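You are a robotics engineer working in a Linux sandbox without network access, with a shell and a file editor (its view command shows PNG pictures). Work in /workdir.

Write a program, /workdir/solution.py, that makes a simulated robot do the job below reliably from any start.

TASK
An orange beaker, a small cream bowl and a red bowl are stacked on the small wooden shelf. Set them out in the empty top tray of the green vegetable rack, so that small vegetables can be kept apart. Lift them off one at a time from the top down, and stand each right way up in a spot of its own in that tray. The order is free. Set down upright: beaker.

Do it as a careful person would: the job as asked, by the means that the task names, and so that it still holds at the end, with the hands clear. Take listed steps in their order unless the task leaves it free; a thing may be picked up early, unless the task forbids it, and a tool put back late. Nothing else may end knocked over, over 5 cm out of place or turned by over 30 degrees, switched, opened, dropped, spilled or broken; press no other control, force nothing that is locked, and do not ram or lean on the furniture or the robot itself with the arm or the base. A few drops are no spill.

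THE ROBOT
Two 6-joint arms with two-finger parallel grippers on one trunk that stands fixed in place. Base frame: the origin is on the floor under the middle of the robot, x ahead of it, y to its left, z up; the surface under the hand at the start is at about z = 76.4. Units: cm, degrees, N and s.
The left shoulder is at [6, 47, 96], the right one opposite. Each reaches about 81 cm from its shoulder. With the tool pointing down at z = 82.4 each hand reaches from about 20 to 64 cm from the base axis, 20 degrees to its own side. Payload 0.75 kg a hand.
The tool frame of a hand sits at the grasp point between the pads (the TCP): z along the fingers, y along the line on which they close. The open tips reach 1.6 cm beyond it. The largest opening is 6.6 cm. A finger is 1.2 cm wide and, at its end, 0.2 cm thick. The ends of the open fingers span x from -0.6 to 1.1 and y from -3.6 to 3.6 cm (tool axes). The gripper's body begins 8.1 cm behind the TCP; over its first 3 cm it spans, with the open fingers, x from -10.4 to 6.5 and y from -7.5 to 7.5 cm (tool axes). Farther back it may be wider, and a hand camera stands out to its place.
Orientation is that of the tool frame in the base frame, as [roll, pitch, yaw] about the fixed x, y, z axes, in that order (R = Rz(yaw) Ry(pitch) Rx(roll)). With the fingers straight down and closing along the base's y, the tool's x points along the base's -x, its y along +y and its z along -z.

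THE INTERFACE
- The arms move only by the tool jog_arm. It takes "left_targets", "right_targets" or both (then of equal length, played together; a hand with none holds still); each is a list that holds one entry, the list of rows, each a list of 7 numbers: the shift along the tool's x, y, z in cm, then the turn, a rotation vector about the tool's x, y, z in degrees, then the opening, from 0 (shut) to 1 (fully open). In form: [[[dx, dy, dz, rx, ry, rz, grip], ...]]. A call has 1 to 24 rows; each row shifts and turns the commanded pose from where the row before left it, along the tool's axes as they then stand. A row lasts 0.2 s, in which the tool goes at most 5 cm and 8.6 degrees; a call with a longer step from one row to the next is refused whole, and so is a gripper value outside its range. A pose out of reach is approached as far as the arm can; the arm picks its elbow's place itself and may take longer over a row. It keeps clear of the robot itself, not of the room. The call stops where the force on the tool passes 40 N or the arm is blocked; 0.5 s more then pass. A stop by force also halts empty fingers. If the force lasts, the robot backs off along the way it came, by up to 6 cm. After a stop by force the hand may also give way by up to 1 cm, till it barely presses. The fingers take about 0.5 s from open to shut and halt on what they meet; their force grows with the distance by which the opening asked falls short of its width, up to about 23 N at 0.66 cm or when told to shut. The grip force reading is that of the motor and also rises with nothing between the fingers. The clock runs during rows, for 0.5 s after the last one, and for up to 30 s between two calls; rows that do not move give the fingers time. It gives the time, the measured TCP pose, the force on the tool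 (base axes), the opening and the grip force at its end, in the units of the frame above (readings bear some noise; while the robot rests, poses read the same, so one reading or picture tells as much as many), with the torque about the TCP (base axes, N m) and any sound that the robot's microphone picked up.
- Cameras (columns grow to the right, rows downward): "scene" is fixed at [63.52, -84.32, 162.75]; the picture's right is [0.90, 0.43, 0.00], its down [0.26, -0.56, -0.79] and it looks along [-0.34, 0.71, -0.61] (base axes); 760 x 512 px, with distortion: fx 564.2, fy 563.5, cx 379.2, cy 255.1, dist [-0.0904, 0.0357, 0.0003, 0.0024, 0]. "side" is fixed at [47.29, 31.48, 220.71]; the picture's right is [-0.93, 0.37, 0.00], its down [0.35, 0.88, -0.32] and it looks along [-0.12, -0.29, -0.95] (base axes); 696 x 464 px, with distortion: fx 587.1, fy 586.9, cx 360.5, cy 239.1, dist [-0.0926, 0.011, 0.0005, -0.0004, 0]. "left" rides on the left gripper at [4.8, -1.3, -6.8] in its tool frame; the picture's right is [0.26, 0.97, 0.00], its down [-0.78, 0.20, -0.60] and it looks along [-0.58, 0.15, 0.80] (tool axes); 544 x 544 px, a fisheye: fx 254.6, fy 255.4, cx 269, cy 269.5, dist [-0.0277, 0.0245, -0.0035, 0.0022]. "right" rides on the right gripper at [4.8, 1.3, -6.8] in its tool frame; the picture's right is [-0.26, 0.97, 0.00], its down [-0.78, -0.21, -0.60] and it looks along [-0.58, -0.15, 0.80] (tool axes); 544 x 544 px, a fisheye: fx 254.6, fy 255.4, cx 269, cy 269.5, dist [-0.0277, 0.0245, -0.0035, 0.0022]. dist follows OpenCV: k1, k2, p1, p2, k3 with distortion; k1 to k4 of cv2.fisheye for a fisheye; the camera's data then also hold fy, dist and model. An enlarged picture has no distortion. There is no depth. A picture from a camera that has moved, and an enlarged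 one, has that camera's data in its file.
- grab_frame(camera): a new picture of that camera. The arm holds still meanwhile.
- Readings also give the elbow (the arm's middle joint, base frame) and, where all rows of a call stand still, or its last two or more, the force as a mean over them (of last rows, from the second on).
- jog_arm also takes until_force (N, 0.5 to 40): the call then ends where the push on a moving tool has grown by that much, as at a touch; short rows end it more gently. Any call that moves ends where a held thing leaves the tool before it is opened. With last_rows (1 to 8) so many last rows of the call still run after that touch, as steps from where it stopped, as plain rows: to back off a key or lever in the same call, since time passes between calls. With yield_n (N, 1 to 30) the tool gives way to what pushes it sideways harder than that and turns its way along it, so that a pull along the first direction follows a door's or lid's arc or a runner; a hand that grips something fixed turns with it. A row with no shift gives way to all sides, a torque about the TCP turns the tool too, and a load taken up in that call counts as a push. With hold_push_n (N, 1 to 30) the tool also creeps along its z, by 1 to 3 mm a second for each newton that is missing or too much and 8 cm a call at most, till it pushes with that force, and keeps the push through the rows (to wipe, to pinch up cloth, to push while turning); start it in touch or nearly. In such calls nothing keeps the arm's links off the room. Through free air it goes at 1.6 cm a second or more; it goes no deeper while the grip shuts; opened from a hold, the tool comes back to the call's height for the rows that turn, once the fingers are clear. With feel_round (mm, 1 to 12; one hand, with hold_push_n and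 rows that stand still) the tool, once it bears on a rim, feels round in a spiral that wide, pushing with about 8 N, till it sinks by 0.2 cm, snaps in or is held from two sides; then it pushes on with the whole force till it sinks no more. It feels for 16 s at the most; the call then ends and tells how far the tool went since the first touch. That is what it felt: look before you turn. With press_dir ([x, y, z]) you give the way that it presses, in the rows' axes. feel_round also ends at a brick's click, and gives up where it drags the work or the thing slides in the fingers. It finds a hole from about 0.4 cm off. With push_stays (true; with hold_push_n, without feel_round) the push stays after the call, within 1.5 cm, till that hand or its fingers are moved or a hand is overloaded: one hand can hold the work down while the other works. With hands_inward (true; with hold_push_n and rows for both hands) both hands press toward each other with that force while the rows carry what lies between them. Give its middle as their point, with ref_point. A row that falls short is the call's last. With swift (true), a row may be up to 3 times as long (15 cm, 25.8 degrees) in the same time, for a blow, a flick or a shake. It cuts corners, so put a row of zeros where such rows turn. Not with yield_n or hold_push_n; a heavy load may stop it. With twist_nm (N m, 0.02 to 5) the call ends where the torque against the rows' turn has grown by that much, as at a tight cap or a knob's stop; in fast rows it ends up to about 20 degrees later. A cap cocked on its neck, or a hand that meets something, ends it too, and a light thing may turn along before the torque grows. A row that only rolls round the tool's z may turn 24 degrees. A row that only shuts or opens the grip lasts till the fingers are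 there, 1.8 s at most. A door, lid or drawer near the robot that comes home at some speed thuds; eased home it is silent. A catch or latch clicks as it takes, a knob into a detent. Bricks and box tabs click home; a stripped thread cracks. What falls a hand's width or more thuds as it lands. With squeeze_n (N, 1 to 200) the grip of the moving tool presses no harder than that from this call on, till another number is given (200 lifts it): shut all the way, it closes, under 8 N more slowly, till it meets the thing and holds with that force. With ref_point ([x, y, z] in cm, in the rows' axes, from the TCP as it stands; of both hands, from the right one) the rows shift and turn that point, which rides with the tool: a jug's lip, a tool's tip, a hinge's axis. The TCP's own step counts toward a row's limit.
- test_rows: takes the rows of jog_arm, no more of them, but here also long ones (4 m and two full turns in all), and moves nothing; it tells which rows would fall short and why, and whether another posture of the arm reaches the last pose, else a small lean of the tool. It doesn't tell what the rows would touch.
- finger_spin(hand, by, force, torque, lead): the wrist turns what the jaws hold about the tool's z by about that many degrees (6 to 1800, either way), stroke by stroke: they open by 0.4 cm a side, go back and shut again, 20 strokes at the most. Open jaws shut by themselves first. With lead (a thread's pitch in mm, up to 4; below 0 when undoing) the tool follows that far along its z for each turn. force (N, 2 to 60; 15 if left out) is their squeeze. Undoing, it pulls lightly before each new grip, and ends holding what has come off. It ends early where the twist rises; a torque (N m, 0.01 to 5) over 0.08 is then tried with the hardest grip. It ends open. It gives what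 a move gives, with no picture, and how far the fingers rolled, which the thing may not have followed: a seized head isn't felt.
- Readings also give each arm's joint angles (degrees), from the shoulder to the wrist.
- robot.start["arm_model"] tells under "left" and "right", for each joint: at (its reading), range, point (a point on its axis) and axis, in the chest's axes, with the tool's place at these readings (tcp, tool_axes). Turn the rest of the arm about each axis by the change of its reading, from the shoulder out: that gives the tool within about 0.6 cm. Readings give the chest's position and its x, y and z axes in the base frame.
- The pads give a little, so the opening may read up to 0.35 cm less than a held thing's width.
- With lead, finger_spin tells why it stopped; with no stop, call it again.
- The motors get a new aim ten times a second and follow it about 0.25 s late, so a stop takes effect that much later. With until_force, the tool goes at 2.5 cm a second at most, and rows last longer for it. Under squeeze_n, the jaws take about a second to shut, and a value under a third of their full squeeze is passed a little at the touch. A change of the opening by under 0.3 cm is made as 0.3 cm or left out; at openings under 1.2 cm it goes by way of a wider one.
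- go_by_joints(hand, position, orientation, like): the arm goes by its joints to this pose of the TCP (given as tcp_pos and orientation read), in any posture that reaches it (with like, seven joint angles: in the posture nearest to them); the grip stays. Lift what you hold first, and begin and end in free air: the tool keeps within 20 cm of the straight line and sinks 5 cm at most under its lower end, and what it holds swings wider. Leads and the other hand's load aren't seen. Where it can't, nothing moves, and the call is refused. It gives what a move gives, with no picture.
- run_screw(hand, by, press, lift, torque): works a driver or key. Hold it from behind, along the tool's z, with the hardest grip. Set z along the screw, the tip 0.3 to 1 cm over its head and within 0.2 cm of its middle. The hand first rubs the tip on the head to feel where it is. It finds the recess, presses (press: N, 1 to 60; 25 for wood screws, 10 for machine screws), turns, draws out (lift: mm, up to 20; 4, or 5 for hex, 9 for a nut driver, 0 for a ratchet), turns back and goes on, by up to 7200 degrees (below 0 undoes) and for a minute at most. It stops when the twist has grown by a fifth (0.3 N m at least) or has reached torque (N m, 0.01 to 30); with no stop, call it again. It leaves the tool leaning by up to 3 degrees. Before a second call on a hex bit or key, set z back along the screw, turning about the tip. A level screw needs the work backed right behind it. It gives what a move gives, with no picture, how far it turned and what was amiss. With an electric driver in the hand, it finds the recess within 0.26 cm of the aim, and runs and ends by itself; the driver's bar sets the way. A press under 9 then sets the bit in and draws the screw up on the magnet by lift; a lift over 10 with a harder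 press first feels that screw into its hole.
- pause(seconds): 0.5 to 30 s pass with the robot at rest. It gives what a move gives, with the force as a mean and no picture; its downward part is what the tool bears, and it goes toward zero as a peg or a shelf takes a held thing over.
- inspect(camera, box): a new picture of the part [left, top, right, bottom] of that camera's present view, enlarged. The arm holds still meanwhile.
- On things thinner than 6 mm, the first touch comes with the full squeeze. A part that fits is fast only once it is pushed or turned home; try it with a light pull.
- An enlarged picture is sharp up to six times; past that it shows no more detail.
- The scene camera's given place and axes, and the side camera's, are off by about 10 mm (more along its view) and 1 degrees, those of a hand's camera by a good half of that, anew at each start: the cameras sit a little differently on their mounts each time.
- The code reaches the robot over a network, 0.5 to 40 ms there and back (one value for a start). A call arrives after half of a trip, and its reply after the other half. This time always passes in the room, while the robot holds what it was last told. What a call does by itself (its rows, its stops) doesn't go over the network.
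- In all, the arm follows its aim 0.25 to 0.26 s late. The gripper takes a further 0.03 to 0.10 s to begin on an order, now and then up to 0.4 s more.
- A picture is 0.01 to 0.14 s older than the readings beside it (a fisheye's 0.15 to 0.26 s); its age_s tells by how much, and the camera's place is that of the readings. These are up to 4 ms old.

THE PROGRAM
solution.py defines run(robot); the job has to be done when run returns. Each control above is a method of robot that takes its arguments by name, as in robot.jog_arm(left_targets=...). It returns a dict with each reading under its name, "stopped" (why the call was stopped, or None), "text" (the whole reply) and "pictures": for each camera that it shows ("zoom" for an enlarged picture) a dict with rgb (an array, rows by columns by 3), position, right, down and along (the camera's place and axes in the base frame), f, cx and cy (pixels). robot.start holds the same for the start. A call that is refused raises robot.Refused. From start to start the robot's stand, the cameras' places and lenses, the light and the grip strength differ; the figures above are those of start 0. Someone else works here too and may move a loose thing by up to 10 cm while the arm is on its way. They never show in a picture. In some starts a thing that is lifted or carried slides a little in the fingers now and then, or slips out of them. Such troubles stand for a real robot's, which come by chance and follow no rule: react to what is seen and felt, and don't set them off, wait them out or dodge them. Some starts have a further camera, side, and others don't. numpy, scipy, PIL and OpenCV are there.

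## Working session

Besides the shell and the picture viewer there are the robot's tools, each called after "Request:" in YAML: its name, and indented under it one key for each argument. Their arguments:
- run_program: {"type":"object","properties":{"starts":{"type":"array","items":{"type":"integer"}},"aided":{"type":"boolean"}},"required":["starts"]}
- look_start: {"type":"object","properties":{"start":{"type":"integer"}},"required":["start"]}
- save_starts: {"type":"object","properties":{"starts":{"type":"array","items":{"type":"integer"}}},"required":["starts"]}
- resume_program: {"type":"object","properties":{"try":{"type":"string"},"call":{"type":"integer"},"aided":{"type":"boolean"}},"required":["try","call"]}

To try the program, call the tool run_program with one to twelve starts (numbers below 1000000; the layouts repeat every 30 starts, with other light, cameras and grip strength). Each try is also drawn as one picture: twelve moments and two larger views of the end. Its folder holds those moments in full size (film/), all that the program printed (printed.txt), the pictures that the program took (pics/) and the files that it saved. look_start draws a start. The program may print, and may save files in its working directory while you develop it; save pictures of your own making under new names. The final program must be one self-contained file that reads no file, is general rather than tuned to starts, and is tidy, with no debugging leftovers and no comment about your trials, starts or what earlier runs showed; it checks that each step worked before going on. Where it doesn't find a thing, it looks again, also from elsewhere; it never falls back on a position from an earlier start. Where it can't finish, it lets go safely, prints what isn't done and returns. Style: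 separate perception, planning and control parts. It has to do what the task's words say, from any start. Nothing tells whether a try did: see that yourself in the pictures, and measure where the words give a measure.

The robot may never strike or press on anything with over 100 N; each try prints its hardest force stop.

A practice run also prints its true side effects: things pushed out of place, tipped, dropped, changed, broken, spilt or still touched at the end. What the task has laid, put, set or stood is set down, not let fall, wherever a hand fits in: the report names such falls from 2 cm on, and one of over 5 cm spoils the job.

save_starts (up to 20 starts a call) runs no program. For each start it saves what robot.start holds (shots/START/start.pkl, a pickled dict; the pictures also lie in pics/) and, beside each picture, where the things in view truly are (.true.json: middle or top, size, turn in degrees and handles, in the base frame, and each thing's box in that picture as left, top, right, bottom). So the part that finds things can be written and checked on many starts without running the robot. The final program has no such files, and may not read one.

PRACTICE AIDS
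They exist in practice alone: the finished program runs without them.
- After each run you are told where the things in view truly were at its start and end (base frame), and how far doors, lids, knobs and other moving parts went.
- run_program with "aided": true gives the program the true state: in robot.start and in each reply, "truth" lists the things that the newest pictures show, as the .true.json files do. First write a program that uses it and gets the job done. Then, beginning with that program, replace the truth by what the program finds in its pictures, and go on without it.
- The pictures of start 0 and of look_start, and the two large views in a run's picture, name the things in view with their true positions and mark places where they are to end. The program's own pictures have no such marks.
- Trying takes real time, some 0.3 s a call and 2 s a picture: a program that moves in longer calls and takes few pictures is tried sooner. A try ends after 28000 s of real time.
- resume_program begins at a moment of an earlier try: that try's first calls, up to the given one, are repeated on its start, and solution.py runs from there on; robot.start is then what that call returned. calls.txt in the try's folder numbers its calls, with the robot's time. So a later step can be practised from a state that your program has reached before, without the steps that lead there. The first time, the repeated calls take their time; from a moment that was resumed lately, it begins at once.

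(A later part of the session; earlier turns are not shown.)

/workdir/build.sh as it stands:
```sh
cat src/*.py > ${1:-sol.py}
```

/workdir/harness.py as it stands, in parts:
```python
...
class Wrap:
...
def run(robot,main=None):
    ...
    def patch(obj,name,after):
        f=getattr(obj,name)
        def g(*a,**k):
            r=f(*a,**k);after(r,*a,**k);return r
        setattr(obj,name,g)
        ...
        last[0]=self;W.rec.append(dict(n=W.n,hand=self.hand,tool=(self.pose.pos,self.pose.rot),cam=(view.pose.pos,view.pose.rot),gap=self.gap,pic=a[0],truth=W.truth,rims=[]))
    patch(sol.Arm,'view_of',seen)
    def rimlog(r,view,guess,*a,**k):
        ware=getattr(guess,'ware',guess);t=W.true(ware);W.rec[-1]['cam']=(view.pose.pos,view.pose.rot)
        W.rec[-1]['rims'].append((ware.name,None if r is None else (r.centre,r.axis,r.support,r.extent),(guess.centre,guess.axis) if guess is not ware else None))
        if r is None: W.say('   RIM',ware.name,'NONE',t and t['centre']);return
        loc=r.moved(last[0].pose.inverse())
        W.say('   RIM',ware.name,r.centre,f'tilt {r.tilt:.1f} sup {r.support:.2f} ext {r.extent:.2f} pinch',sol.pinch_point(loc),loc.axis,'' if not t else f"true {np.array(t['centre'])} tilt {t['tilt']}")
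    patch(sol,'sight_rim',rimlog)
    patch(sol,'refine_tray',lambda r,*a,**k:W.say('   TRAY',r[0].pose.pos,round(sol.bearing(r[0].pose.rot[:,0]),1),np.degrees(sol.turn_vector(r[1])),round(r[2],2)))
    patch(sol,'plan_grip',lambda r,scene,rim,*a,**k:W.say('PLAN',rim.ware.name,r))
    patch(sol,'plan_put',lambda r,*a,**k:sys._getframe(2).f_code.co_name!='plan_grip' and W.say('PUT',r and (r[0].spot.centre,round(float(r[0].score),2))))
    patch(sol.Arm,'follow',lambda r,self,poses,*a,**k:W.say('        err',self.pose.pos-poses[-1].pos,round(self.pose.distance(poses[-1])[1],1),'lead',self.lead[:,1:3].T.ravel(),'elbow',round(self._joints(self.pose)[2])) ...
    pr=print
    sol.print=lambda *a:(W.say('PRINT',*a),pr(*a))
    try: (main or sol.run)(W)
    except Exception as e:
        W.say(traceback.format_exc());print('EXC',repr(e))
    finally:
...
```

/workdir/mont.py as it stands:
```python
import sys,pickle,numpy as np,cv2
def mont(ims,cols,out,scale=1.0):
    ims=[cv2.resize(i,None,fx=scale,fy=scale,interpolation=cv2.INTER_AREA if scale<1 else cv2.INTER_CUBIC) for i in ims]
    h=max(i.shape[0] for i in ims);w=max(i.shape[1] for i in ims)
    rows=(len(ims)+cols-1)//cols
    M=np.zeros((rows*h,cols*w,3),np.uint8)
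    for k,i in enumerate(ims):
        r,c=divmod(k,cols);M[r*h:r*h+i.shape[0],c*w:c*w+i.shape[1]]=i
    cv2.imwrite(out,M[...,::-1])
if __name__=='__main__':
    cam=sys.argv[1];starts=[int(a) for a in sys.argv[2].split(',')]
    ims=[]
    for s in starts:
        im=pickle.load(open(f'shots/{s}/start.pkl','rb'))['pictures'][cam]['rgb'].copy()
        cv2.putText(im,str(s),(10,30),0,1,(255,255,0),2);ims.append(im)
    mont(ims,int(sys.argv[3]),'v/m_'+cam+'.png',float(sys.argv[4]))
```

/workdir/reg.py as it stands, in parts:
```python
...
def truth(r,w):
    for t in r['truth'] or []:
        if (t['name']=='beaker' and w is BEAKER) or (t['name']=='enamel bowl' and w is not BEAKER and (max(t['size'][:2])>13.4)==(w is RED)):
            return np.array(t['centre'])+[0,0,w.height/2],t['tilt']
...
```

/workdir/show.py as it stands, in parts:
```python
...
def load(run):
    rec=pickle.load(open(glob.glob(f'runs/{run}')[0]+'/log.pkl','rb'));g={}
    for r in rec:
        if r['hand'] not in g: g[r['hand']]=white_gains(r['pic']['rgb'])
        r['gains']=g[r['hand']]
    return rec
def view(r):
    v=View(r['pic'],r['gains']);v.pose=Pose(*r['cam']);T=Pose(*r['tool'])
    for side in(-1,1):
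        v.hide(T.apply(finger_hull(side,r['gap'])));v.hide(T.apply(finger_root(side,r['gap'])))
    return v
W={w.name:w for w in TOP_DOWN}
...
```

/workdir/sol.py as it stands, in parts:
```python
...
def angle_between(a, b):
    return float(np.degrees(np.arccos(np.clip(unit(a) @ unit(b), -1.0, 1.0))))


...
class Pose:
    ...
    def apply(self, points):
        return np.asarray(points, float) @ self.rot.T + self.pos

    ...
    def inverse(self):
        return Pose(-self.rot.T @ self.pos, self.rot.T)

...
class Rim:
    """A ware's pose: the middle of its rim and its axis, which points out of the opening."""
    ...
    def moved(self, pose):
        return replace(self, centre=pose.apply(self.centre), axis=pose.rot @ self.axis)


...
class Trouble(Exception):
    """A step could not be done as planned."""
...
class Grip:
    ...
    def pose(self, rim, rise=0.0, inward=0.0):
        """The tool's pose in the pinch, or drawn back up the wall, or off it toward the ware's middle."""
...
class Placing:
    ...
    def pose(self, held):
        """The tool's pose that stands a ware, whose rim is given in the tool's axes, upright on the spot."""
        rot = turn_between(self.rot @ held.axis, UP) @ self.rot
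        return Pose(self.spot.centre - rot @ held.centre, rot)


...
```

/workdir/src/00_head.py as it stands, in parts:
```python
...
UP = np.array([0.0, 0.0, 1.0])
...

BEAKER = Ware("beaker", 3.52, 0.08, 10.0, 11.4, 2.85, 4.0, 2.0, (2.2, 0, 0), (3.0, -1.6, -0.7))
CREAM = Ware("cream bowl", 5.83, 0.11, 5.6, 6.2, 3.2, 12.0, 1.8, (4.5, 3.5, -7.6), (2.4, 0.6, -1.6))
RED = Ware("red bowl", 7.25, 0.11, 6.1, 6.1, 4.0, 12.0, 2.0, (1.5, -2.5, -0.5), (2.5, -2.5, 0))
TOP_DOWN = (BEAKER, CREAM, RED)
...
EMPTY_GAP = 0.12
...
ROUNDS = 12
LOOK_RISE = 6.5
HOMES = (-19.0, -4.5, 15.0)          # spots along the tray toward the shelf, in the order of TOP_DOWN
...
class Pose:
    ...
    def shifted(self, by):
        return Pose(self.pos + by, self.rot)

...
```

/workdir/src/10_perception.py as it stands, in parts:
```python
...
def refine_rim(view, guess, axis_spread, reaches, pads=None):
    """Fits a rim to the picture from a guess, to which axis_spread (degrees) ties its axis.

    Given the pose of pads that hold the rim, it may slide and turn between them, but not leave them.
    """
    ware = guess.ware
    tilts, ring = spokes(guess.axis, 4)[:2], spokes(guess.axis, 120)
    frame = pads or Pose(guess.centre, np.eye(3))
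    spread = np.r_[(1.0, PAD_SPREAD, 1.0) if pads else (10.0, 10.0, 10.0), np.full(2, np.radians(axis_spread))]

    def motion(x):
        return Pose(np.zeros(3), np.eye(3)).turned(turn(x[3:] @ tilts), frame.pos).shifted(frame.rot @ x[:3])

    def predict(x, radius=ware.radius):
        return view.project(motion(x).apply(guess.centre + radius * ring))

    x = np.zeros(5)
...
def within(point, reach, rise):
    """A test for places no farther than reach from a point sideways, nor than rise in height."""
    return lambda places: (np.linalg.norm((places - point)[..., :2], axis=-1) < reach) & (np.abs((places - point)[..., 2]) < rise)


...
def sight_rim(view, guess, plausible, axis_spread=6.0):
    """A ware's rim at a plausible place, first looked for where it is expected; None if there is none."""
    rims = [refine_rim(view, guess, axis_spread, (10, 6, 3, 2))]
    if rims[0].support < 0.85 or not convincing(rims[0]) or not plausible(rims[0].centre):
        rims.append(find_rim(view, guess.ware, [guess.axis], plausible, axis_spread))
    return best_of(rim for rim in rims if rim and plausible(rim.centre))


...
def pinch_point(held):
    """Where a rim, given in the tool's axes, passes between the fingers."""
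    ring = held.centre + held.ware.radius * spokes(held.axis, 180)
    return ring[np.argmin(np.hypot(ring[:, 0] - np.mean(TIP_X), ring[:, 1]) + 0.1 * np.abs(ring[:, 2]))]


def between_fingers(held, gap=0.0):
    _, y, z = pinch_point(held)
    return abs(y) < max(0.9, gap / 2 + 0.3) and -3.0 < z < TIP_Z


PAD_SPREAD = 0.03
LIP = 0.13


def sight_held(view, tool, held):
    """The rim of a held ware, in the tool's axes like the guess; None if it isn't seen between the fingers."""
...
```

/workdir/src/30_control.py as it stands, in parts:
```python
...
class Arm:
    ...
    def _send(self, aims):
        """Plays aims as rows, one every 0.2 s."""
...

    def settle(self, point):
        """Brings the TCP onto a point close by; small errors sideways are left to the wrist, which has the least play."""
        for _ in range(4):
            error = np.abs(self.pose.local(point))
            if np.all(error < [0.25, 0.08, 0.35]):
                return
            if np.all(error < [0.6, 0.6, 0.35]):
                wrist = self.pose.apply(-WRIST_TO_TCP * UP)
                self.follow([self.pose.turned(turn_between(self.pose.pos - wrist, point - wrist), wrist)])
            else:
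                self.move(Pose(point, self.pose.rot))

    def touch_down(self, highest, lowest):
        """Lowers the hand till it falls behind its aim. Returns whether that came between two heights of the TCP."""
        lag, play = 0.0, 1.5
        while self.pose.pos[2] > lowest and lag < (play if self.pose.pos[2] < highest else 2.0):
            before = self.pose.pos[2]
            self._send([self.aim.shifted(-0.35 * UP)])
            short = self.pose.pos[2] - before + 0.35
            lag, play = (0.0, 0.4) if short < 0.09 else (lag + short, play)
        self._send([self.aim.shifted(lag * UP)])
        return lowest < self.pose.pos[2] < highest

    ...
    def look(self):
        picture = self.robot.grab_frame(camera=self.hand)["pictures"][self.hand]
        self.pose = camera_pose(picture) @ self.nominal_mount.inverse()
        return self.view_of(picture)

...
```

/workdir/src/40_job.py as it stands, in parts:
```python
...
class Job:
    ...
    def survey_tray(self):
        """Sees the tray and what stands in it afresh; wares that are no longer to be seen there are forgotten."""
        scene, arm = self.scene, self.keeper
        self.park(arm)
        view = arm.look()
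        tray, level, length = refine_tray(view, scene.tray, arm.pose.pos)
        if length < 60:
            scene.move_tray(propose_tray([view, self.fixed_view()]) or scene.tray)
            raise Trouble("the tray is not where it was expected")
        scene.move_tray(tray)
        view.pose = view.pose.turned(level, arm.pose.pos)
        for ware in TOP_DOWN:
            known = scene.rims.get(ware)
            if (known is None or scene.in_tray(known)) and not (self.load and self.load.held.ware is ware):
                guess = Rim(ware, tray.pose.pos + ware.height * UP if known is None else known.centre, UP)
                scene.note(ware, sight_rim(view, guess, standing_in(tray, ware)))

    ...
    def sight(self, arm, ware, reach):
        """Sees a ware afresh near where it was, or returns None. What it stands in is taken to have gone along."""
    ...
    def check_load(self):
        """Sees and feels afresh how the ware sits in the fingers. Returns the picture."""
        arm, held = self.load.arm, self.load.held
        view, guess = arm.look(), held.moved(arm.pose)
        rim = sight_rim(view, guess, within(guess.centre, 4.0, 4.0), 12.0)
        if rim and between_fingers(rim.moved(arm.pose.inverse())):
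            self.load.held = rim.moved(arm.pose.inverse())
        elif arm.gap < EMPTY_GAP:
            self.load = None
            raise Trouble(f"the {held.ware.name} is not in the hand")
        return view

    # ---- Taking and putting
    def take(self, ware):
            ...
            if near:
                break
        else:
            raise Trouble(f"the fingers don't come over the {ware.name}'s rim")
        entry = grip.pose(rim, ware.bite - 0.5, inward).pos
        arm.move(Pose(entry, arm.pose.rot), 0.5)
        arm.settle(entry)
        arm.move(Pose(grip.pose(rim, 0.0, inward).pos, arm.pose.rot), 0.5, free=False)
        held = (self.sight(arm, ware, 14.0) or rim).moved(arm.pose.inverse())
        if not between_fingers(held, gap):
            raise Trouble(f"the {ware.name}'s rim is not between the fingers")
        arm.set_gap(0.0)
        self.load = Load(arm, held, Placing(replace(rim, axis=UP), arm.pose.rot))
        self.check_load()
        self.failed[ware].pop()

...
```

```bash
cd /workdir && cat show.py && cat > held.py <<'E'
"""held.py GLOB: replay in-hand sighting with the pad constraint and compare with the truth"""
from show import *
import os,sol
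from multiprocessing import Pool
from reg import truth
np.set_printoptions(precision=2,suppress=True,linewidth=200)
def one(a):
    d,ps,lip=a;sol.PAD_SPREAD=ps;sol.LIP=lip
    cv2.setNumThreads(1);out=[];held=None;bias=None
    for r in load(d[5:]):
        if not r['rims']: continue
        name,f,g=r['rims'][0];w=W[name];tool=Pose(*r['tool']);t=truth(r,w)
        if 1<r['gap']<3 and f and t:
            held=Rim(w,f[0],f[1]).moved(tool.inverse());hand=r['hand'];tz=(t[0]-tool.pos);z0=(f[0]-tool.pos);k=0
        elif 0.1<r['gap']<0.8 and held and held.ware is w and hand==r['hand'] and t:
            new=sight_held(view(r),tool,held);k+=1
            T=(t[0]-tool.pos)[2]-tz[2]
            e=lambda c:(c-tool.pos)[2]-z0[2]-T
            out.append((d[5:],r['n'],name,k,e(f[0]) if f else np.nan,e(tool.apply(new.centre)) if new else np.nan,new.support if new else 0,f[2] if f else 0,pinch_point(new)[2]-pinch_point(held)[2] if new else np.nan))
            held=new or held
    return out
if __name__=='__main__':
    ds=[d for g in sys.argv[1].split(',') for d in sorted(glob.glob('runs/'+g)) if os.path.exists(d+'/log.pkl')]
    for ps,lip in eval(sys.argv[2]):
        R=sum(Pool(4).map(one,[(d,ps,lip) for d in ds]),[]);print(ps,lip)
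        for name in W:
            A=np.array([x[3:] for x in R if x[2]==name]);early=A[:,0]<=2
            pc=lambda v:np.nanpercentile(np.abs(v),[50,90,99,100])
            print(' ',name,len(A),'none',np.isnan(A[:,2]).sum(),'old',pc(A[early,1]),'new',pc(A[early,2]),'sup',np.percentile(A[:,3],[1,10,50]),'old',np.percentile(A[:,4],[1,10,50]),'dz',pc(A[A[:,0]>1,5]))
    for x in R:
        if not abs(x[8])<0.7 or x[6]<0.7: print(x[:4],np.array(x[4:]))
E
nproc; time python3 held.py '01[34]*' '[(0.03,0.0),(0.01,0.13),(0.03,0.13)]'
```

```text
"""show.py RUN first last [scale] : hand pictures of a run with the fitted rims"""
import sys,pickle,glob,numpy as np,cv2
from sol import *
from mont import mont
def load(run):
    rec=pickle.load(open(glob.glob(f'runs/{run}')[0]+'/log.pkl','rb'));g={}
    for r in rec:
        if r['hand'] not in g: g[r['hand']]=white_gains(r['pic']['rgb'])
        r['gains']=g[r['hand']]
    return rec
def view(r):
    v=View(r['pic'],r['gains']);v.pose=Pose(*r['cam']);T=Pose(*r['tool'])
    for side in(-1,1):
        v.hide(T.apply(finger_hull(side,r['gap'])));v.hide(T.apply(finger_root(side,r['gap'])))
    return v
W={w.name:w for w in TOP_DOWN}
def draw(r):
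    v=view(r);im=v.rgb.copy()
    for name,f,g in r['rims']:
        if f:
            for p in v.project(f[0]+W[name].radius*spokes(f[1],40)): cv2.circle(im,tuple(np.rint(p).astype(int)),1,(0,255,255),-1)
    cv2.putText(im,f"#{r['n']}",(5,25),0,.8,(255,255,0),2);return im
if __name__=='__main__':
    rec=load(sys.argv[1])
    if ',' in sys.argv[2]: sel=[r for r in rec if r['n'] in map(int,sys.argv[2].strip(',').split(','))];sc=float(sys.argv[3]) if len(sys.argv)>3 else .7
    else: sel=[r for r in rec if int(sys.argv[2])<=r['n']<=int(sys.argv[3])];sc=float(sys.argv[4]) if len(sys.argv)>4 else .7
    mont([draw(r) for r in sel],min(len(sel),int(1600/(544*sc))),'v/a.png',sc)
2
0.03 0.0
  beaker 212 none 1 old [0.17 0.74 0.95 1.07] new [0.26 0.37 0.53 0.6 ] sup [0.72 0.8  0.94] old [0.78 0.86 0.98] dz [0.04 0.18 0.55 0.61]
  cream bowl 190 none 3 old [0.11 0.6  1.05 1.31] new [0.22 0.34 0.51 0.62] sup [0.   0.93 0.98] old [0.76 0.94 1.  ] dz [0.06 0.27 0.69 0.98]
  red bowl 130 none 0 old [0.05 0.15 0.32 0.37] new [0.3  0.43 0.57 0.57] sup [0.84 0.92 0.98] old [0.92 0.98 1.  ] dz [0.03 0.26 0.46 0.57]
0.01 0.13
  beaker 212 none 0 old [0.17 0.74 0.95 1.07] new [0.08 0.16 0.33 0.36] sup [0.76 0.84 0.96] old [0.78 0.86 0.98] dz [0.03 0.17 0.54 0.6 ]
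  cream bowl 190 none 0 old [0.11 0.6  1.05 1.31] new [0.09 0.21 0.41 0.43] sup [0.67 0.92 1.  ] old [0.76 0.94 1.  ] dz [0.07 0.3  0.78 0.96]
  red bowl 130 none 0 old [0.05 0.15 0.32 0.37] new [0.16 0.24 0.35 0.35] sup [0.89 0.96 1.  ] old [0.92 0.98 1.  ] dz [0.03 0.29 0.54 0.6 ]
0.03 0.13
  beaker 212 none 0 old [0.17 0.74 0.95 1.07] new [0.08 0.18 0.33 0.41] sup [0.76 0.85 0.96] old [0.78 0.86 0.98] dz [0.03 0.15 0.55 0.63]
  cream bowl 190 none 0 old [0.11 0.6  1.05 1.31] new [0.09 0.2  0.41 0.45] sup [0.68 0.93 1.  ] old [0.76 0.94 1.  ] dz [0.07 0.31 0.79 0.94]
  red bowl 130 none 0 old [0.05 0.15 0.32 0.37] new [0.14 0.22 0.33 0.34] sup [0.92 0.96 1.  ] old [0.92 0.98 1.  ] dz [0.03 0.27 0.47 0.6 ]
('013_start12', 87, 'cream bowl', 3) [-0.35 -0.67  0.98  0.96  0.7 ]
('013_start5', 74, 'cream bowl', 1) [-0.16  0.45  0.67  0.92 -0.39]
('013_start5', 80, 'cream bowl', 3) [-0.07  0.16  1.    1.    0.88]
('013_start7', 79, 'cream bowl', 1) [ 0.73  0.21  0.68  0.73 -0.23]
('014_start22', 104, 'cream bowl', 1) [ 0.67  0.32  0.68  0.89 -0.3 ]
('014_start22', 146, 'cream bowl', 3) [-0.03  0.18  0.98  0.96  0.94]
('014_start23', 82, 'cream bowl', 1) [ 0.93  0.38  0.69  0.78 -0.35]
real	1m17.129s
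user	2m10.401s
sys	0m10.259s
```

```bash
cd /workdir && cat > held2.py <<'E'
from show import *
import os,sol
from multiprocessing import Pool
np.set_printoptions(precision=1,suppress=True,linewidth=200)
def one(d):
    cv2.setNumThreads(1);out=[];held=None;seq=[]
    for r in load(d[5:]):
        if not r['rims']: continue
        name,f,g=r['rims'][0];w=W[name];tool=Pose(*r['tool'])
        if 1<r['gap']<3 and f:
            if seq: out.append((d[5:],held.ware.name,hand,np.array(seq)));seq=[]
            held=Rim(w,f[0],f[1]).moved(tool.inverse());hand=r['hand']
        elif 0.1<r['gap']<0.8 and held and held.ware is w and hand==r['hand']:
            new=sight_held(view(r),tool,held) or held
            if not seq: a0=new.axis
            seq.append((pinch_point(new)[2],angle_between(new.axis,a0)));held=new
    return out
if __name__=='__main__':
    ds=[d for g in sys.argv[1].split(',') for d in sorted(glob.glob('runs/'+g)) if os.path.exists(d+'/log.pkl')]
    R=sum(Pool(2).map(one,ds),[])
    for name in W:
        print(name,'first z',np.percentile([x[3][0,0] for x in R if x[1]==name],[0,50,100]),'max z',np.percentile([x[3][:,0].max() for x in R if x[1]==name],[0,50,90,100]))
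    for x in R:
        if x[3][:,0].max()-x[3][0,0]>0.55 or x[3][:,1].max()>8: print(*x[:3],x[3][:,0],x[3][:,1].round())
E
python3 held2.py '01[34]*'
```

```text
beaker first z [-0.6 -0.2  0.1] max z [-0.6 -0.2  0.   0.3]
cream bowl first z [-0.5 -0.1  0.5] max z [-0.3 -0.   0.6  1.2]
red bowl first z [-0.4  0.   0.4] max z [-0.4  0.1  0.5  1. ]
013_start11 red bowl left [0.2 0.4 1.  1.  1. ] [0. 7. 8. 8. 6.]
013_start12 cream bowl right [0.5 0.5 1.2 1.  1.1] [0. 3. 4. 4. 2.]
013_start5 cream bowl left [-0.5 -0.5  0.4  0.4  0.5] [0. 7. 6. 6. 5.]
014_start18 beaker right [-0.2 -0.3  0.3  0.3  0.3] [0. 1. 1. 1. 1.]
014_start22 cream bowl right [-0.  -0.2  0.8  0.9  1. ] [0. 4. 4. 4. 1.]
```

```bash
cd /workdir && python3 - <<'E'
def sub(f,a,b):
    s=open(f).read();assert s.count(a)==1,(f,a,s.count(a));open(f,'w').write(s.replace(a,b))
sub('src/00_head.py','2.85, 4.0, 2.0,','2.85, 4.0, 2.6,')
sub('src/00_head.py','3.2, 12.0, 1.8,','3.2, 12.0, 2.2,')
sub('src/00_head.py','4.0, 12.0, 2.0,','4.0, 12.0, 2.5,')
sub('src/00_head.py','LOOK_RISE = 6.5','LOOK_RISE = 7.0\nLIP = 0.13')
sub('src/10_perception.py','PAD_SPREAD = 0.03\nLIP = 0.13\n\n\n','')
sub('src/10_perception.py','(1.0, PAD_SPREAD, 1.0)','(1.0, 0.03, 1.0)')
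sub('src/30_control.py','self._send([self.aim.shifted(-0.35 * UP)])','self.nudge(-0.35 * UP)')
sub('src/30_control.py','self._send([self.aim.shifted(lag * UP)])','self.nudge(lag * UP)')
sub('src/30_control.py','''    def settle(self, point):''','''    def nudge(self, by):
        """Shifts the aim itself, whatever the hand has made of it so far."""
        self._send([self.aim.shifted(by)])

    def settle(self, point):''')
sub('src/40_job.py','''        view, guess = arm.look(), held.moved(arm.pose)
        rim = sight_rim(view, guess, within(guess.centre, 4.0, 4.0), 12.0)
        if rim and between_fingers(rim.moved(arm.pose.inverse())):
            self.load.held = rim.moved(arm.pose.inverse())
        elif arm.gap < EMPTY_GAP:
            self.load = None
            raise Trouble(f"the {held.ware.name} is not in the hand")
        return view
''','''        view = arm.look()
        seen = sight_held(view, arm.pose, held)
        if arm.gap < (EMPTY_GAP / 2 if seen else EMPTY_GAP):
            self.load = None
            raise Trouble(f"the {held.ware.name} is not in the hand")
        self.load.held = seen or held
        return view
''')
sub('src/40_job.py','''        held = (self.sight(arm, ware, 14.0) or rim).moved(arm.pose.inverse())
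        if not between_fingers(held, gap):
            raise Trouble(f"the {ware.name}'s rim is not between the fingers")
''','''        rim = self.sight(arm, ware, 14.0) or rim
        held = rim.moved(arm.pose.inverse())
        if not between_fingers(held, gap):
            raise Trouble(f"the {ware.name}'s rim is not between the fingers")
        shallow = (arm.pose.pos - grip.pose(rim).pos) @ rim.axis
        if shallow > 0.2:
            arm.nudge(-min(shallow, 1.0) * rim.axis)
            held = rim.moved(arm.pose.inverse())
''')
h=open('harness.py').read()
h=h.replace("    patch(sol,'sight_rim',rimlog)\n","""    patch(sol,'sight_rim',rimlog)
    patch(sol,'sight_held',lambda r,view,tool,held:rimlog(r and r.moved(tool),view,held.moved(tool)))
""")
open('harness.py','w').write(h)
E
sh build.sh && python3 -c "import sol"
```

```text
(no output)
```

Request:
run_program:
  starts: [18,26,27,28,29,30,31,32,33,34,35,36]
  aided: true

```text
start 18: the program ran to its end; ended at 179 s after 146 calls; force stops 0; side effects: none; picture: runs/015_start18/film.png
truly, at the start (base frame, cm): beaker middle [39.0, 13.0, 92.9], turned -90.0 degrees; top vegetable tray top [42.0, -31.0, 76.4], turned -90.0 degrees; enamel bowl middle [39.0, 13.0, 90.0], turned -90.0 degrees; enamel bowl middle [39.0, 13.0, 89.5], turned -90.0 degrees; orange lantern button middle [37.6, 36.0, 104.9], slid to -0.0 (shut 0.0, open 0.3); rechargeable lantern middle [42.0, 36.0, 111.8], turned -90.0 degrees; battery charge switch middle [31.8, 51.0, 93.0], turned to -0.0 degrees (shut 0.0, open 50.0); backup power switch middle [31.8, 57.0, 93.0], turned to -0.0 degrees (shut 0.0, open 50.0); meter key clear middle [53.6, 29.5, 125.4], slid to -0.0 (shut 0.0, open 0.3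); meter key seven middle [53.6, 29.5, 129.1], slid to -0.0 (shut 0.0, open 0.3); meter key zero middle [53.6, 26.0, 125.4], slid to -0.0 (shut 0.0, open 0.3); meter key four middle [53.6, 29.5, 132.8], slid to -0.0 (shut 0.0, open 0.3); meter key eight middle [53.6, 26.0, 129.1], slid to -0.0 (shut 0.0, open 0.3); geyser thermostat middle [53.9, 70.0, 108.5], turned to 70.0 degrees (shut 0.0, open 140.0); meter key enter middle [53.6, 22.5, 125.4], slid to -0.0 (shut 0.0, open 0.3); meter key five middle [53.6, 26.0, 132.8], slid to -0.0 (shut 0.0, open 0.3)
truly, at the end (base frame, cm): beaker middle [41.3, -50.7, 81.4], turned -158.0 degrees; top vegetable tray top [42.0, -31.0, 76.4], turned -90.0 degrees; enamel bowl middle [42.4, -36.0, 79.2], turned 137.0 degrees; enamel bowl middle [40.9, -15.9, 79.4], turned -112.0 degrees; orange lantern button middle [37.6, 36.0, 104.9], slid to -0.0 (shut 0.0, open 0.3); rechargeable lantern middle [42.0, 36.0, 111.8], turned -90.0 degrees; battery charge switch middle [31.8, 51.0, 93.0], turned to -0.0 degrees (shut 0.0, open 50.0); meter key zero middle [53.6, 26.0, 125.4], slid to -0.0 (shut 0.0, open 0.3); meter key clear middle [53.6, 29.5, 125.4], slid to -0.0 (shut 0.0, open 0.3); meter key enter middle [53.6, 22.5, 125.4], slid to -0.0 (shut 0.0, open 0.3); meter key eight middle [53.6, 26.0, 129.1], slid to -0.0 (shut 0.0, open 0.3); meter key seven middle [53.6, 29.5, 129.1], slid to -0.0 (shut 0.0, open 0.3); meter key nine middle [53.6, 22.5, 129.1], slid to -0.0 (shut 0.0, open 0.3); meter key five middle [53.6, 26.0, 132.8], slid to -0.0 (shut 0.0, open 0.3); meter key four middle [53.6, 29.5, 132.8], slid to -0.0 (shut 0.0, open 0.3); meter key six middle [53.6, 22.5, 132.8], slid to -0.0 (shut 0.0, open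 0.3)
truly, parts that move: orange lantern button slides from 0 (shut) to 3 (open) mm: -0 at the start, -0 to -0 on the way, -0 at the end; battery charge switch turns from 0 (shut) to 50 (open) degrees: -0 at the start, -0 to -0 on the way, -0 at the end; backup power switch turns from 0 (shut) to 50 (open) degrees: -0 at the start, -0 to -0 on the way, -0 at the end; meter key clear slides from 0 (shut) to 3 (open) mm: -0 at the start, -0 to -0 on the way, -0 at the end; meter key seven slides from 0 (shut) to 3 (open) mm: -0 at the start, -0 to -0 on the way, -0 at the end; meter key zero slides from 0 (shut) to 3 (open) mm: -0 at the start, -0 to -0 on the way, -0 at the end; meter key four slides from 0 (shut) to 3 (open) mm: -0 at the start, -0 to -0 on the way, -0 at the end; meter key eight slides from 0 (shut) to 3 (open) mm: -0 at the start, -0 to -0 on the way, -0 at the end
Done.

start 26: the program ran to its end; ended at 237 s after 190 calls; force stops 0; side effects: none; picture: runs/015_start26/film.png
truly, at the start (base frame, cm): beaker middle [39.0, 18.0, 92.9], turned -90.0 degrees; top vegetable tray top [42.0, -26.0, 76.4], turned -90.0 degrees; enamel bowl middle [39.0, 18.0, 90.0], turned -90.0 degrees; enamel bowl middle [39.0, 18.0, 89.5], turned -90.0 degrees; kitchen light switch middle [57.8, 15.0, 130.0], turned to 50.0 degrees (shut 0.0, open 50.0); meter key enter middle [53.6, 27.5, 125.4], slid to -0.0 (shut 0.0, open 0.3); meter key nine middle [53.6, 27.5, 129.1], slid to -0.0 (shut 0.0, open 0.3); orange lantern button middle [37.6, 41.0, 104.9], slid to -0.0 (shut 0.0, open 0.3); green lantern button middle [50.1, 25.5, 89.5], slid to -0.0 (shut 0.0, open 0.3); meter key zero middle [53.6, 31.0, 125.4], slid to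 -0.0 (shut 0.0, open 0.3); rechargeable lantern middle [42.0, 41.0, 111.8], turned -90.0 degrees; rechargeable lantern middle [54.5, 25.5, 96.4], turned -90.0 degrees; meter key six middle [53.6, 27.5, 132.8], slid to -0.0 (shut 0.0, open 0.3); meter key eight middle [53.6, 31.0, 129.1], slid to -0.0 (shut 0.0, open 0.3); meter key clear middle [53.6, 34.5, 125.4], slid to -0.0 (shut 0.0, open 0.3); meter key three middle [53.6, 27.5, 136.5], slid to -0.0 (shut 0.0, open 0.3)
truly, at the end (base frame, cm): beaker middle [42.4, -45.6, 81.4], turned 167.0 degrees; top vegetable tray top [42.0, -26.0, 76.4], turned -90.0 degrees; enamel bowl middle [41.7, -31.3, 79.2], turned -165.0 degrees; enamel bowl middle [43.4, -12.0, 79.4], turned 171.0 degrees; orange lantern button middle [37.6, 41.0, 104.9], slid to -0.0 (shut 0.0, open 0.3); rechargeable lantern middle [42.0, 41.0, 111.8], turned -90.0 degrees; meter key enter middle [53.6, 27.5, 125.4], slid to -0.0 (shut 0.0, open 0.3); meter key zero middle [53.6, 31.0, 125.4], slid to -0.0 (shut 0.0, open 0.3); meter key clear middle [53.6, 34.5, 125.4], slid to -0.0 (shut 0.0, open 0.3); meter key nine middle [53.6, 27.5, 129.1], slid to -0.0 (shut 0.0, open 0.3); meter key eight middle [53.6, 31.0, 129.1], slid to -0.0 (shut 0.0, open 0.3); meter key seven middle [53.6, 34.5, 129.1], slid to -0.0 (shut 0.0, open 0.3); meter key six middle [53.6, 27.5, 132.8], slid to -0.0 (shut 0.0, open 0.3); meter key five middle [53.6, 31.0, 132.8], slid to -0.0 (shut 0.0, open 0.3); meter key four middle [53.6, 34.5, 132.8], slid to -0.0 (shut 0.0, open 0.3); meter key three middle [53.6, 27.5, 136.5], slid to -0.0 (shut 0.0, open 0.3)
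truly, parts that move: kitchen light switch turns from 0 (shut) to 50 (open) degrees: 50 at the start, 50 to 50 on the way, 50 at the end; meter key enter slides from 0 (shut) to 3 (open) mm: -0 at the start, -0 to -0 on the way, -0 at the end; meter key nine slides from 0 (shut) to 3 (open) mm: -0 at the start, -0 to -0 on the way, -0 at the end; orange lantern button slides from 0 (shut) to 3 (open) mm: -0 at the start, -0 to -0 on the way, -0 at the end; green lantern button slides from 0 (shut) to 3 (open) mm: -0 at the start, -0 to -0 on the way, -0 at the end; meter key zero slides from 0 (shut) to 3 (open) mm: -0 at the start, -0 to -0 on the way, -0 at the end; meter key six slides from 0 (shut) to 3 (open) mm: -0 at the start, -0 to -0 on the way, -0 at the end; meter key eight slides from 0 (shut) to 3 (open) mm: -0 at the start, -0 to -0 on the way, -0 at the end
Trouble: the cream bowl has been moved
Done.

start 27: the program ran to its end; ended at 201 s after 179 calls; force stops 0; side effects: none; picture: runs/015_start27/film.png
truly, at the start (base frame, cm): beaker middle [39.0, 18.0, 92.9], turned -90.0 degrees; top vegetable tray top [42.0, -26.0, 76.4], turned -90.0 degrees; enamel bowl middle [39.0, 18.0, 90.0], turned -90.0 degrees; enamel bowl middle [39.0, 18.0, 89.5], turned -90.0 degrees; kitchen light switch middle [57.8, 15.0, 130.0], turned to 50.0 degrees (shut 0.0, open 50.0); meter key enter middle [53.6, 27.5, 125.4], slid to -0.0 (shut 0.0, open 0.3); meter key nine middle [53.6, 27.5, 129.1], slid to -0.0 (shut 0.0, open 0.3); orange lantern button middle [37.6, 41.0, 104.9], slid to -0.0 (shut 0.0, open 0.3); meter key zero middle [53.6, 31.0, 125.4], slid to -0.0 (shut 0.0, open 0.3); rechargeable lantern middle [42.0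, 41.0, 111.8], turned -90.0 degrees; rechargeable lantern middle [54.5, 25.5, 96.4], turned -90.0 degrees; meter key six middle [53.6, 27.5, 132.8], slid to -0.0 (shut 0.0, open 0.3); meter key eight middle [53.6, 31.0, 129.1], slid to -0.0 (shut 0.0, open 0.3); meter key clear middle [53.6, 34.5, 125.4], slid to -0.0 (shut 0.0, open 0.3); meter key three middle [53.6, 27.5, 136.5], slid to -0.0 (shut 0.0, open 0.3); meter key five middle [53.6, 31.0, 132.8], slid to -0.0 (shut 0.0, open 0.3)
truly, at the end (base frame, cm): beaker middle [42.6, -45.5, 81.4], turned 173.0 degrees; top vegetable tray top [42.0, -26.0, 76.4], turned -90.0 degrees; enamel bowl middle [41.4, -31.8, 79.2], turned -180.0 degrees; enamel bowl middle [37.8, -16.5, 79.4], turned 165.0 degrees; orange lantern button middle [37.6, 41.0, 104.9], slid to -0.0 (shut 0.0, open 0.3); rechargeable lantern middle [42.0, 41.0, 111.8], turned -90.0 degrees; meter key enter middle [53.6, 27.5, 125.4], slid to -0.0 (shut 0.0, open 0.3); meter key zero middle [53.6, 31.0, 125.4], slid to -0.0 (shut 0.0, open 0.3); meter key clear middle [53.6, 34.5, 125.4], slid to -0.0 (shut 0.0, open 0.3); meter key nine middle [53.6, 27.5, 129.1], slid to -0.0 (shut 0.0, open 0.3); meter key eight middle [53.6, 31.0, 129.1], slid to -0.0 (shut 0.0, open 0.3); meter key seven middle [53.6, 34.5, 129.1], slid to -0.0 (shut 0.0, open 0.3); meter key six middle [53.6, 27.5, 132.8], slid to -0.0 (shut 0.0, open 0.3); meter key five middle [53.6, 31.0, 132.8], slid to -0.0 (shut 0.0, open 0.3); meter key four middle [53.6, 34.5, 132.8], slid to -0.0 (shut 0.0, open 0.3); meter key three middle [53.6, 27.5, 136.5], slid to -0.0 (shut 0.0, open 0.3)
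truly, parts that move: kitchen light switch turns from 0 (shut) to 50 (open) degrees: 50 at the start, 50 to 50 on the way, 50 at the end; meter key enter slides from 0 (shut) to 3 (open) mm: -0 at the start, -0 to -0 on the way, -0 at the end; meter key nine slides from 0 (shut) to 3 (open) mm: -0 at the start, -0 to -0 on the way, -0 at the end; orange lantern button slides from 0 (shut) to 3 (open) mm: -0 at the start, -0 to -0 on the way, -0 at the end; meter key zero slides from 0 (shut) to 3 (open) mm: -0 at the start, -0 to -0 on the way, -0 at the end; meter key six slides from 0 (shut) to 3 (open) mm: -0 at the start, -0 to -0 on the way, -0 at the end; meter key eight slides from 0 (shut) to 3 (open) mm: -0 at the start, -0 to -0 on the way, -0 at the end; meter key clear slides from 0 (shut) to 3 (open) mm: -0 at the start, -0 to -0 on the way, -0 at the end
Done.

start 28: the program ran to its end; ended at 208 s after 180 calls; force stops 0; side effects: none; picture: runs/015_start28/film.png
truly, at the start (base frame, cm): beaker middle [39.0, 18.0, 92.9], turned -90.0 degrees; top vegetable tray top [42.0, -26.0, 76.4], turned -90.0 degrees; enamel bowl middle [39.0, 18.0, 90.0], turned -90.0 degrees; enamel bowl middle [39.0, 18.0, 89.5], turned -90.0 degrees; kitchen light switch middle [57.8, 15.0, 130.0], turned to 50.0 degrees (shut 0.0, open 50.0); meter key enter middle [53.6, 27.5, 125.4], slid to -0.0 (shut 0.0, open 0.3); meter key nine middle [53.6, 27.5, 129.1], slid to -0.0 (shut 0.0, open 0.3); orange lantern button middle [37.6, 41.0, 104.9], slid to -0.0 (shut 0.0, open 0.3); green lantern button middle [50.1, 25.5, 89.5], slid to -0.0 (shut 0.0, open 0.3); meter key zero middle [53.6, 31.0, 125.4], slid to -0.0 (shut 0.0, open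 0.3); rechargeable lantern middle [42.0, 41.0, 111.8], turned -90.0 degrees; rechargeable lantern middle [54.5, 25.5, 96.4], turned -90.0 degrees; meter key six middle [53.6, 27.5, 132.8], slid to -0.0 (shut 0.0, open 0.3); meter key eight middle [53.6, 31.0, 129.1], slid to -0.0 (shut 0.0, open 0.3); meter key clear middle [53.6, 34.5, 125.4], slid to -0.0 (shut 0.0, open 0.3); meter key three middle [53.6, 27.5, 136.5], slid to -0.0 (shut 0.0, open 0.3)
truly, at the end (base frame, cm): beaker middle [41.1, -45.3, 81.4], turned 147.0 degrees; top vegetable tray top [42.0, -26.0, 76.4], turned -90.0 degrees; enamel bowl middle [40.9, -29.8, 79.2], turned 156.0 degrees; enamel bowl middle [43.7, -10.8, 79.4], turned -127.0 degrees; orange lantern button middle [37.6, 41.0, 104.9], slid to -0.0 (shut 0.0, open 0.3); rechargeable lantern middle [42.0, 41.0, 111.8], turned -90.0 degrees; meter key enter middle [53.6, 27.5, 125.4], slid to -0.0 (shut 0.0, open 0.3); meter key zero middle [53.6, 31.0, 125.4], slid to -0.0 (shut 0.0, open 0.3); meter key clear middle [53.6, 34.5, 125.4], slid to -0.0 (shut 0.0, open 0.3); meter key nine middle [53.6, 27.5, 129.1], slid to -0.0 (shut 0.0, open 0.3); meter key eight middle [53.6, 31.0, 129.1], slid to -0.0 (shut 0.0, open 0.3); meter key seven middle [53.6, 34.5, 129.1], slid to -0.0 (shut 0.0, open 0.3); meter key six middle [53.6, 27.5, 132.8], slid to -0.0 (shut 0.0, open 0.3); meter key five middle [53.6, 31.0, 132.8], slid to -0.0 (shut 0.0, open 0.3); battery charge switch middle [31.8, 56.0, 93.0], turned to -0.0 degrees (shut 0.0, open 50.0); meter key four middle [53.6, 34.5, 132.8], slid to -0.0 (shut 0.0, open 0.3)
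truly, parts that move: kitchen light switch turns from 0 (shut) to 50 (open) degrees: 50 at the start, 50 to 50 on the way, 50 at the end; meter key enter slides from 0 (shut) to 3 (open) mm: -0 at the start, -0 to -0 on the way, -0 at the end; meter key nine slides from 0 (shut) to 3 (open) mm: -0 at the start, -0 to -0 on the way, -0 at the end; orange lantern button slides from 0 (shut) to 3 (open) mm: -0 at the start, -0 to -0 on the way, -0 at the end; green lantern button slides from 0 (shut) to 3 (open) mm: -0 at the start, -0 to -0 on the way, -0 at the end; meter key zero slides from 0 (shut) to 3 (open) mm: -0 at the start, -0 to -0 on the way, -0 at the end; meter key six slides from 0 (shut) to 3 (open) mm: -0 at the start, -0 to -0 on the way, -0 at the end; meter key eight slides from 0 (shut) to 3 (open) mm: -0 at the start, -0 to -0 on the way, -0 at the end
Done.

start 29: the program ran to its end; ended at 226 s after 193 calls; force stops 0; side effects: none; picture: runs/015_start29/film.png
truly, at the start (base frame, cm): beaker middle [39.0, 18.0, 92.9], turned -90.0 degrees; top vegetable tray top [42.0, -26.0, 76.4], turned -90.0 degrees; enamel bowl middle [39.0, 18.0, 90.0], turned -90.0 degrees; enamel bowl middle [39.0, 18.0, 89.5], turned -90.0 degrees; orange lantern button middle [37.9, 40.4, 104.9], slid to -0.0 (shut 0.0, open 0.3); rechargeable lantern middle [42.3, 40.7, 111.8], turned -86.0 degrees; meter key enter middle [53.6, 27.5, 125.4], slid to -0.0 (shut 0.0, open 0.3); meter key nine middle [53.6, 27.5, 129.1], slid to -0.0 (shut 0.0, open 0.3); kitchen light switch middle [57.8, 15.0, 130.0], turned to 50.0 degrees (shut 0.0, open 50.0); green lantern button middle [50.1, 25.5, 89.5], slid to -0.0 (shut 0.0, open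 0.3); rechargeable lantern middle [54.5, 25.5, 96.4], turned -90.0 degrees; meter key eight middle [53.6, 31.0, 129.1], slid to -0.0 (shut 0.0, open 0.3); meter key six middle [53.6, 27.5, 132.8], slid to -0.0 (shut 0.0, open 0.3); meter key seven middle [53.6, 34.5, 129.1], slid to -0.0 (shut 0.0, open 0.3); meter key three middle [53.6, 27.5, 136.5], slid to -0.0 (shut 0.0, open 0.3); galley light switch middle [57.8, 15.0, 142.0], turned to 50.0 degrees (shut 0.0, open 50.0)
truly, at the end (base frame, cm): beaker middle [43.0, -45.3, 81.4], turned 177.0 degrees; top vegetable tray top [42.0, -26.0, 76.4], turned -90.0 degrees; enamel bowl middle [41.0, -32.0, 79.2], turned 163.0 degrees; enamel bowl middle [42.2, -14.4, 79.4], turned 170.0 degrees; orange lantern button middle [37.9, 40.4, 104.9], slid to -0.0 (shut 0.0, open 0.3); rechargeable lantern middle [42.3, 40.7, 111.8], turned -86.0 degrees; meter key enter middle [53.6, 27.5, 125.4], slid to -0.0 (shut 0.0, open 0.3); meter key nine middle [53.6, 27.5, 129.1], slid to -0.0 (shut 0.0, open 0.3); meter key six middle [53.6, 27.5, 132.8], slid to -0.0 (shut 0.0, open 0.3); green lantern button middle [50.1, 25.5, 89.5], slid to -0.0 (shut 0.0, open 0.3); meter key three middle [53.6, 27.5, 136.5], slid to -0.0 (shut 0.0, open 0.3); rechargeable lantern middle [54.5, 25.5, 96.4], turned -90.0 degrees; kitchen light switch middle [57.8, 15.0, 130.0], turned to 50.0 degrees (shut 0.0, open 50.0)
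truly, parts that move: orange lantern button slides from 0 (shut) to 3 (open) mm: -0 at the start, -0 to -0 on the way, -0 at the end; meter key enter slides from 0 (shut) to 3 (open) mm: -0 at the start, -0 to -0 on the way, -0 at the end; meter key nine slides from 0 (shut) to 3 (open) mm: -0 at the start, -0 to -0 on the way, -0 at the end; kitchen light switch turns from 0 (shut) to 50 (open) degrees: 50 at the start, 50 to 50 on the way, 50 at the end; green lantern button slides from 0 (shut) to 3 (open) mm: -0 at the start, -0 to -0 on the way, -0 at the end; meter key eight slides from 0 (shut) to 3 (open) mm: -0 at the start, -0 to -0 on the way, -0 at the end; meter key six slides from 0 (shut) to 3 (open) mm: -0 at the start, -0 to -0 on the way, -0 at the end; meter key seven slides from 0 (shut) to 3 (open) mm: -0 at the start, -0 to -0 on the way, -0 at the end
Trouble: the beaker has been moved
Done.

start 30: the program ran to its end; ended at 206 s after 161 calls; force stops 0; side effects: none; picture: runs/015_start30/film.png
truly, at the start (base frame, cm): beaker middle [39.0, 13.0, 92.9], turned -90.0 degrees; top vegetable tray top [42.0, -31.0, 76.4], turned -90.0 degrees; enamel bowl middle [39.0, 13.0, 90.0], turned -90.0 degrees; enamel bowl middle [39.0, 13.0, 89.5], turned -90.0 degrees; rechargeable lantern middle [42.0, 36.0, 111.8], turned -90.0 degrees; battery charge switch middle [31.8, 51.0, 93.0], turned to -0.0 degrees (shut 0.0, open 50.0); backup power switch middle [31.8, 57.0, 93.0], turned to -0.0 degrees (shut 0.0, open 50.0); meter key clear middle [53.6, 29.5, 125.4], slid to -0.0 (shut 0.0, open 0.3); laundry breaker middle [51.2, 52.2, 139.5], turned to 50.0 degrees (shut 0.0, open 50.0); meter key seven middle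 [53.6, 29.5, 129.1], slid to -0.0 (shut 0.0, open 0.3); meter key zero middle [53.6, 26.0, 125.4], slid to -0.0 (shut 0.0, open 0.3); lights breaker middle [51.2, 57.5, 139.5], turned to 50.0 degrees (shut 0.0, open 50.0); geyser thermostat middle [53.9, 70.0, 108.5], turned to 70.0 degrees (shut 0.0, open 140.0); meter key four middle [53.6, 29.5, 132.8], slid to -0.0 (shut 0.0, open 0.3); meter key eight middle [53.6, 26.0, 129.1], slid to -0.0 (shut 0.0, open 0.3); geyser breaker middle [51.2, 62.8, 139.5], turned to 50.0 degrees (shut 0.0, open 50.0)
truly, at the end (base frame, cm): beaker middle [42.2, -50.7, 81.4], turned -160.0 degrees; top vegetable tray top [42.0, -31.0, 76.4], turned -90.0 degrees; enamel bowl middle [42.4, -35.5, 79.2], turned 130.0 degrees; enamel bowl middle [41.6, -16.2, 79.4], turned 171.0 degrees; orange lantern button middle [37.6, 36.0, 104.9], slid to -0.0 (shut 0.0, open 0.3); rechargeable lantern middle [42.0, 36.0, 111.8], turned -90.0 degrees; meter key zero middle [53.6, 26.0, 125.4], slid to -0.0 (shut 0.0, open 0.3); meter key enter middle [53.6, 22.5, 125.4], slid to -0.0 (shut 0.0, open 0.3); meter key clear middle [53.6, 29.5, 125.4], slid to -0.0 (shut 0.0, open 0.3); battery charge switch middle [31.8, 51.0, 93.0], turned to -0.0 degrees (shut 0.0, open 50.0); meter key eight middle [53.6, 26.0, 129.1], slid to -0.0 (shut 0.0, open 0.3); meter key nine middle [53.6, 22.5, 129.1], slid to -0.0 (shut 0.0, open 0.3); meter key seven middle [53.6, 29.5, 129.1], slid to -0.0 (shut 0.0, open 0.3); meter key five middle [53.6, 26.0, 132.8], slid to -0.0 (shut 0.0, open 0.3); meter key six middle [53.6, 22.5, 132.8], slid to -0.0 (shut 0.0, open 0.3); meter key four middle [53.6, 29.5, 132.8], slid to -0.0 (shut 0.0, open 0.3)
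truly, parts that move: battery charge switch turns from 0 (shut) to 50 (open) degrees: -0 at the start, -0 to -0 on the way, -0 at the end; backup power switch turns from 0 (shut) to 50 (open) degrees: -0 at the start, -0 to -0 on the way, -0 at the end; meter key clear slides from 0 (shut) to 3 (open) mm: -0 at the start, -0 to -0 on the way, -0 at the end; laundry breaker turns from 0 (shut) to 50 (open) degrees: 50 at the start, 50 to 50 on the way, 50 at the end; meter key seven slides from 0 (shut) to 3 (open) mm: -0 at the start, -0 to -0 on the way, -0 at the end; meter key zero slides from 0 (shut) to 3 (open) mm: -0 at the start, -0 to -0 on the way, -0 at the end; lights breaker turns from 0 (shut) to 50 (open) degrees: 50 at the start, 50 to 50 on the way, 50 at the end; geyser thermostat turns from 0 (shut) to 140 (open) degrees: 70 at the start, 70 to 70 on the way, 70 at the end
Trouble: the beaker has been moved
Done.

start 31: the program ran to its end; ended at 200 s after 174 calls; force stops 0; side effects: none; picture: runs/015_start31/film.png
truly, at the start (base frame, cm): beaker middle [39.0, 23.0, 92.9], turned -90.0 degrees; top vegetable tray top [42.0, -21.0, 76.4], turned -90.0 degrees; enamel bowl middle [39.0, 23.0, 90.0], turned -90.0 degrees; enamel bowl middle [39.0, 23.0, 89.5], turned -90.0 degrees; meter key enter middle [53.6, 32.5, 125.4], slid to -0.0 (shut 0.0, open 0.3); orange lantern button middle [37.6, 46.0, 104.9], slid to -0.0 (shut 0.0, open 0.3); kitchen light switch middle [57.8, 20.0, 130.0], turned to 50.0 degrees (shut 0.0, open 50.0); rechargeable lantern middle [42.0, 46.0, 111.8], turned -90.0 degrees; meter key nine middle [53.6, 32.5, 129.1], slid to -0.0 (shut 0.0, open 0.3); meter key zero middle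 [53.6, 36.0, 125.4], slid to -0.0 (shut 0.0, open 0.3); green lantern button middle [50.1, 30.5, 89.5], slid to -0.0 (shut 0.0, open 0.3); rechargeable lantern middle [54.5, 30.5, 96.4], turned -90.0 degrees; meter key six middle [53.6, 32.5, 132.8], slid to -0.0 (shut 0.0, open 0.3); meter key eight middle [53.6, 36.0, 129.1], slid to -0.0 (shut 0.0, open 0.3); meter key clear middle [53.6, 39.5, 125.4], slid to -0.0 (shut 0.0, open 0.3); meter key five middle [53.6, 36.0, 132.8], slid to -0.0 (shut 0.0, open 0.3)
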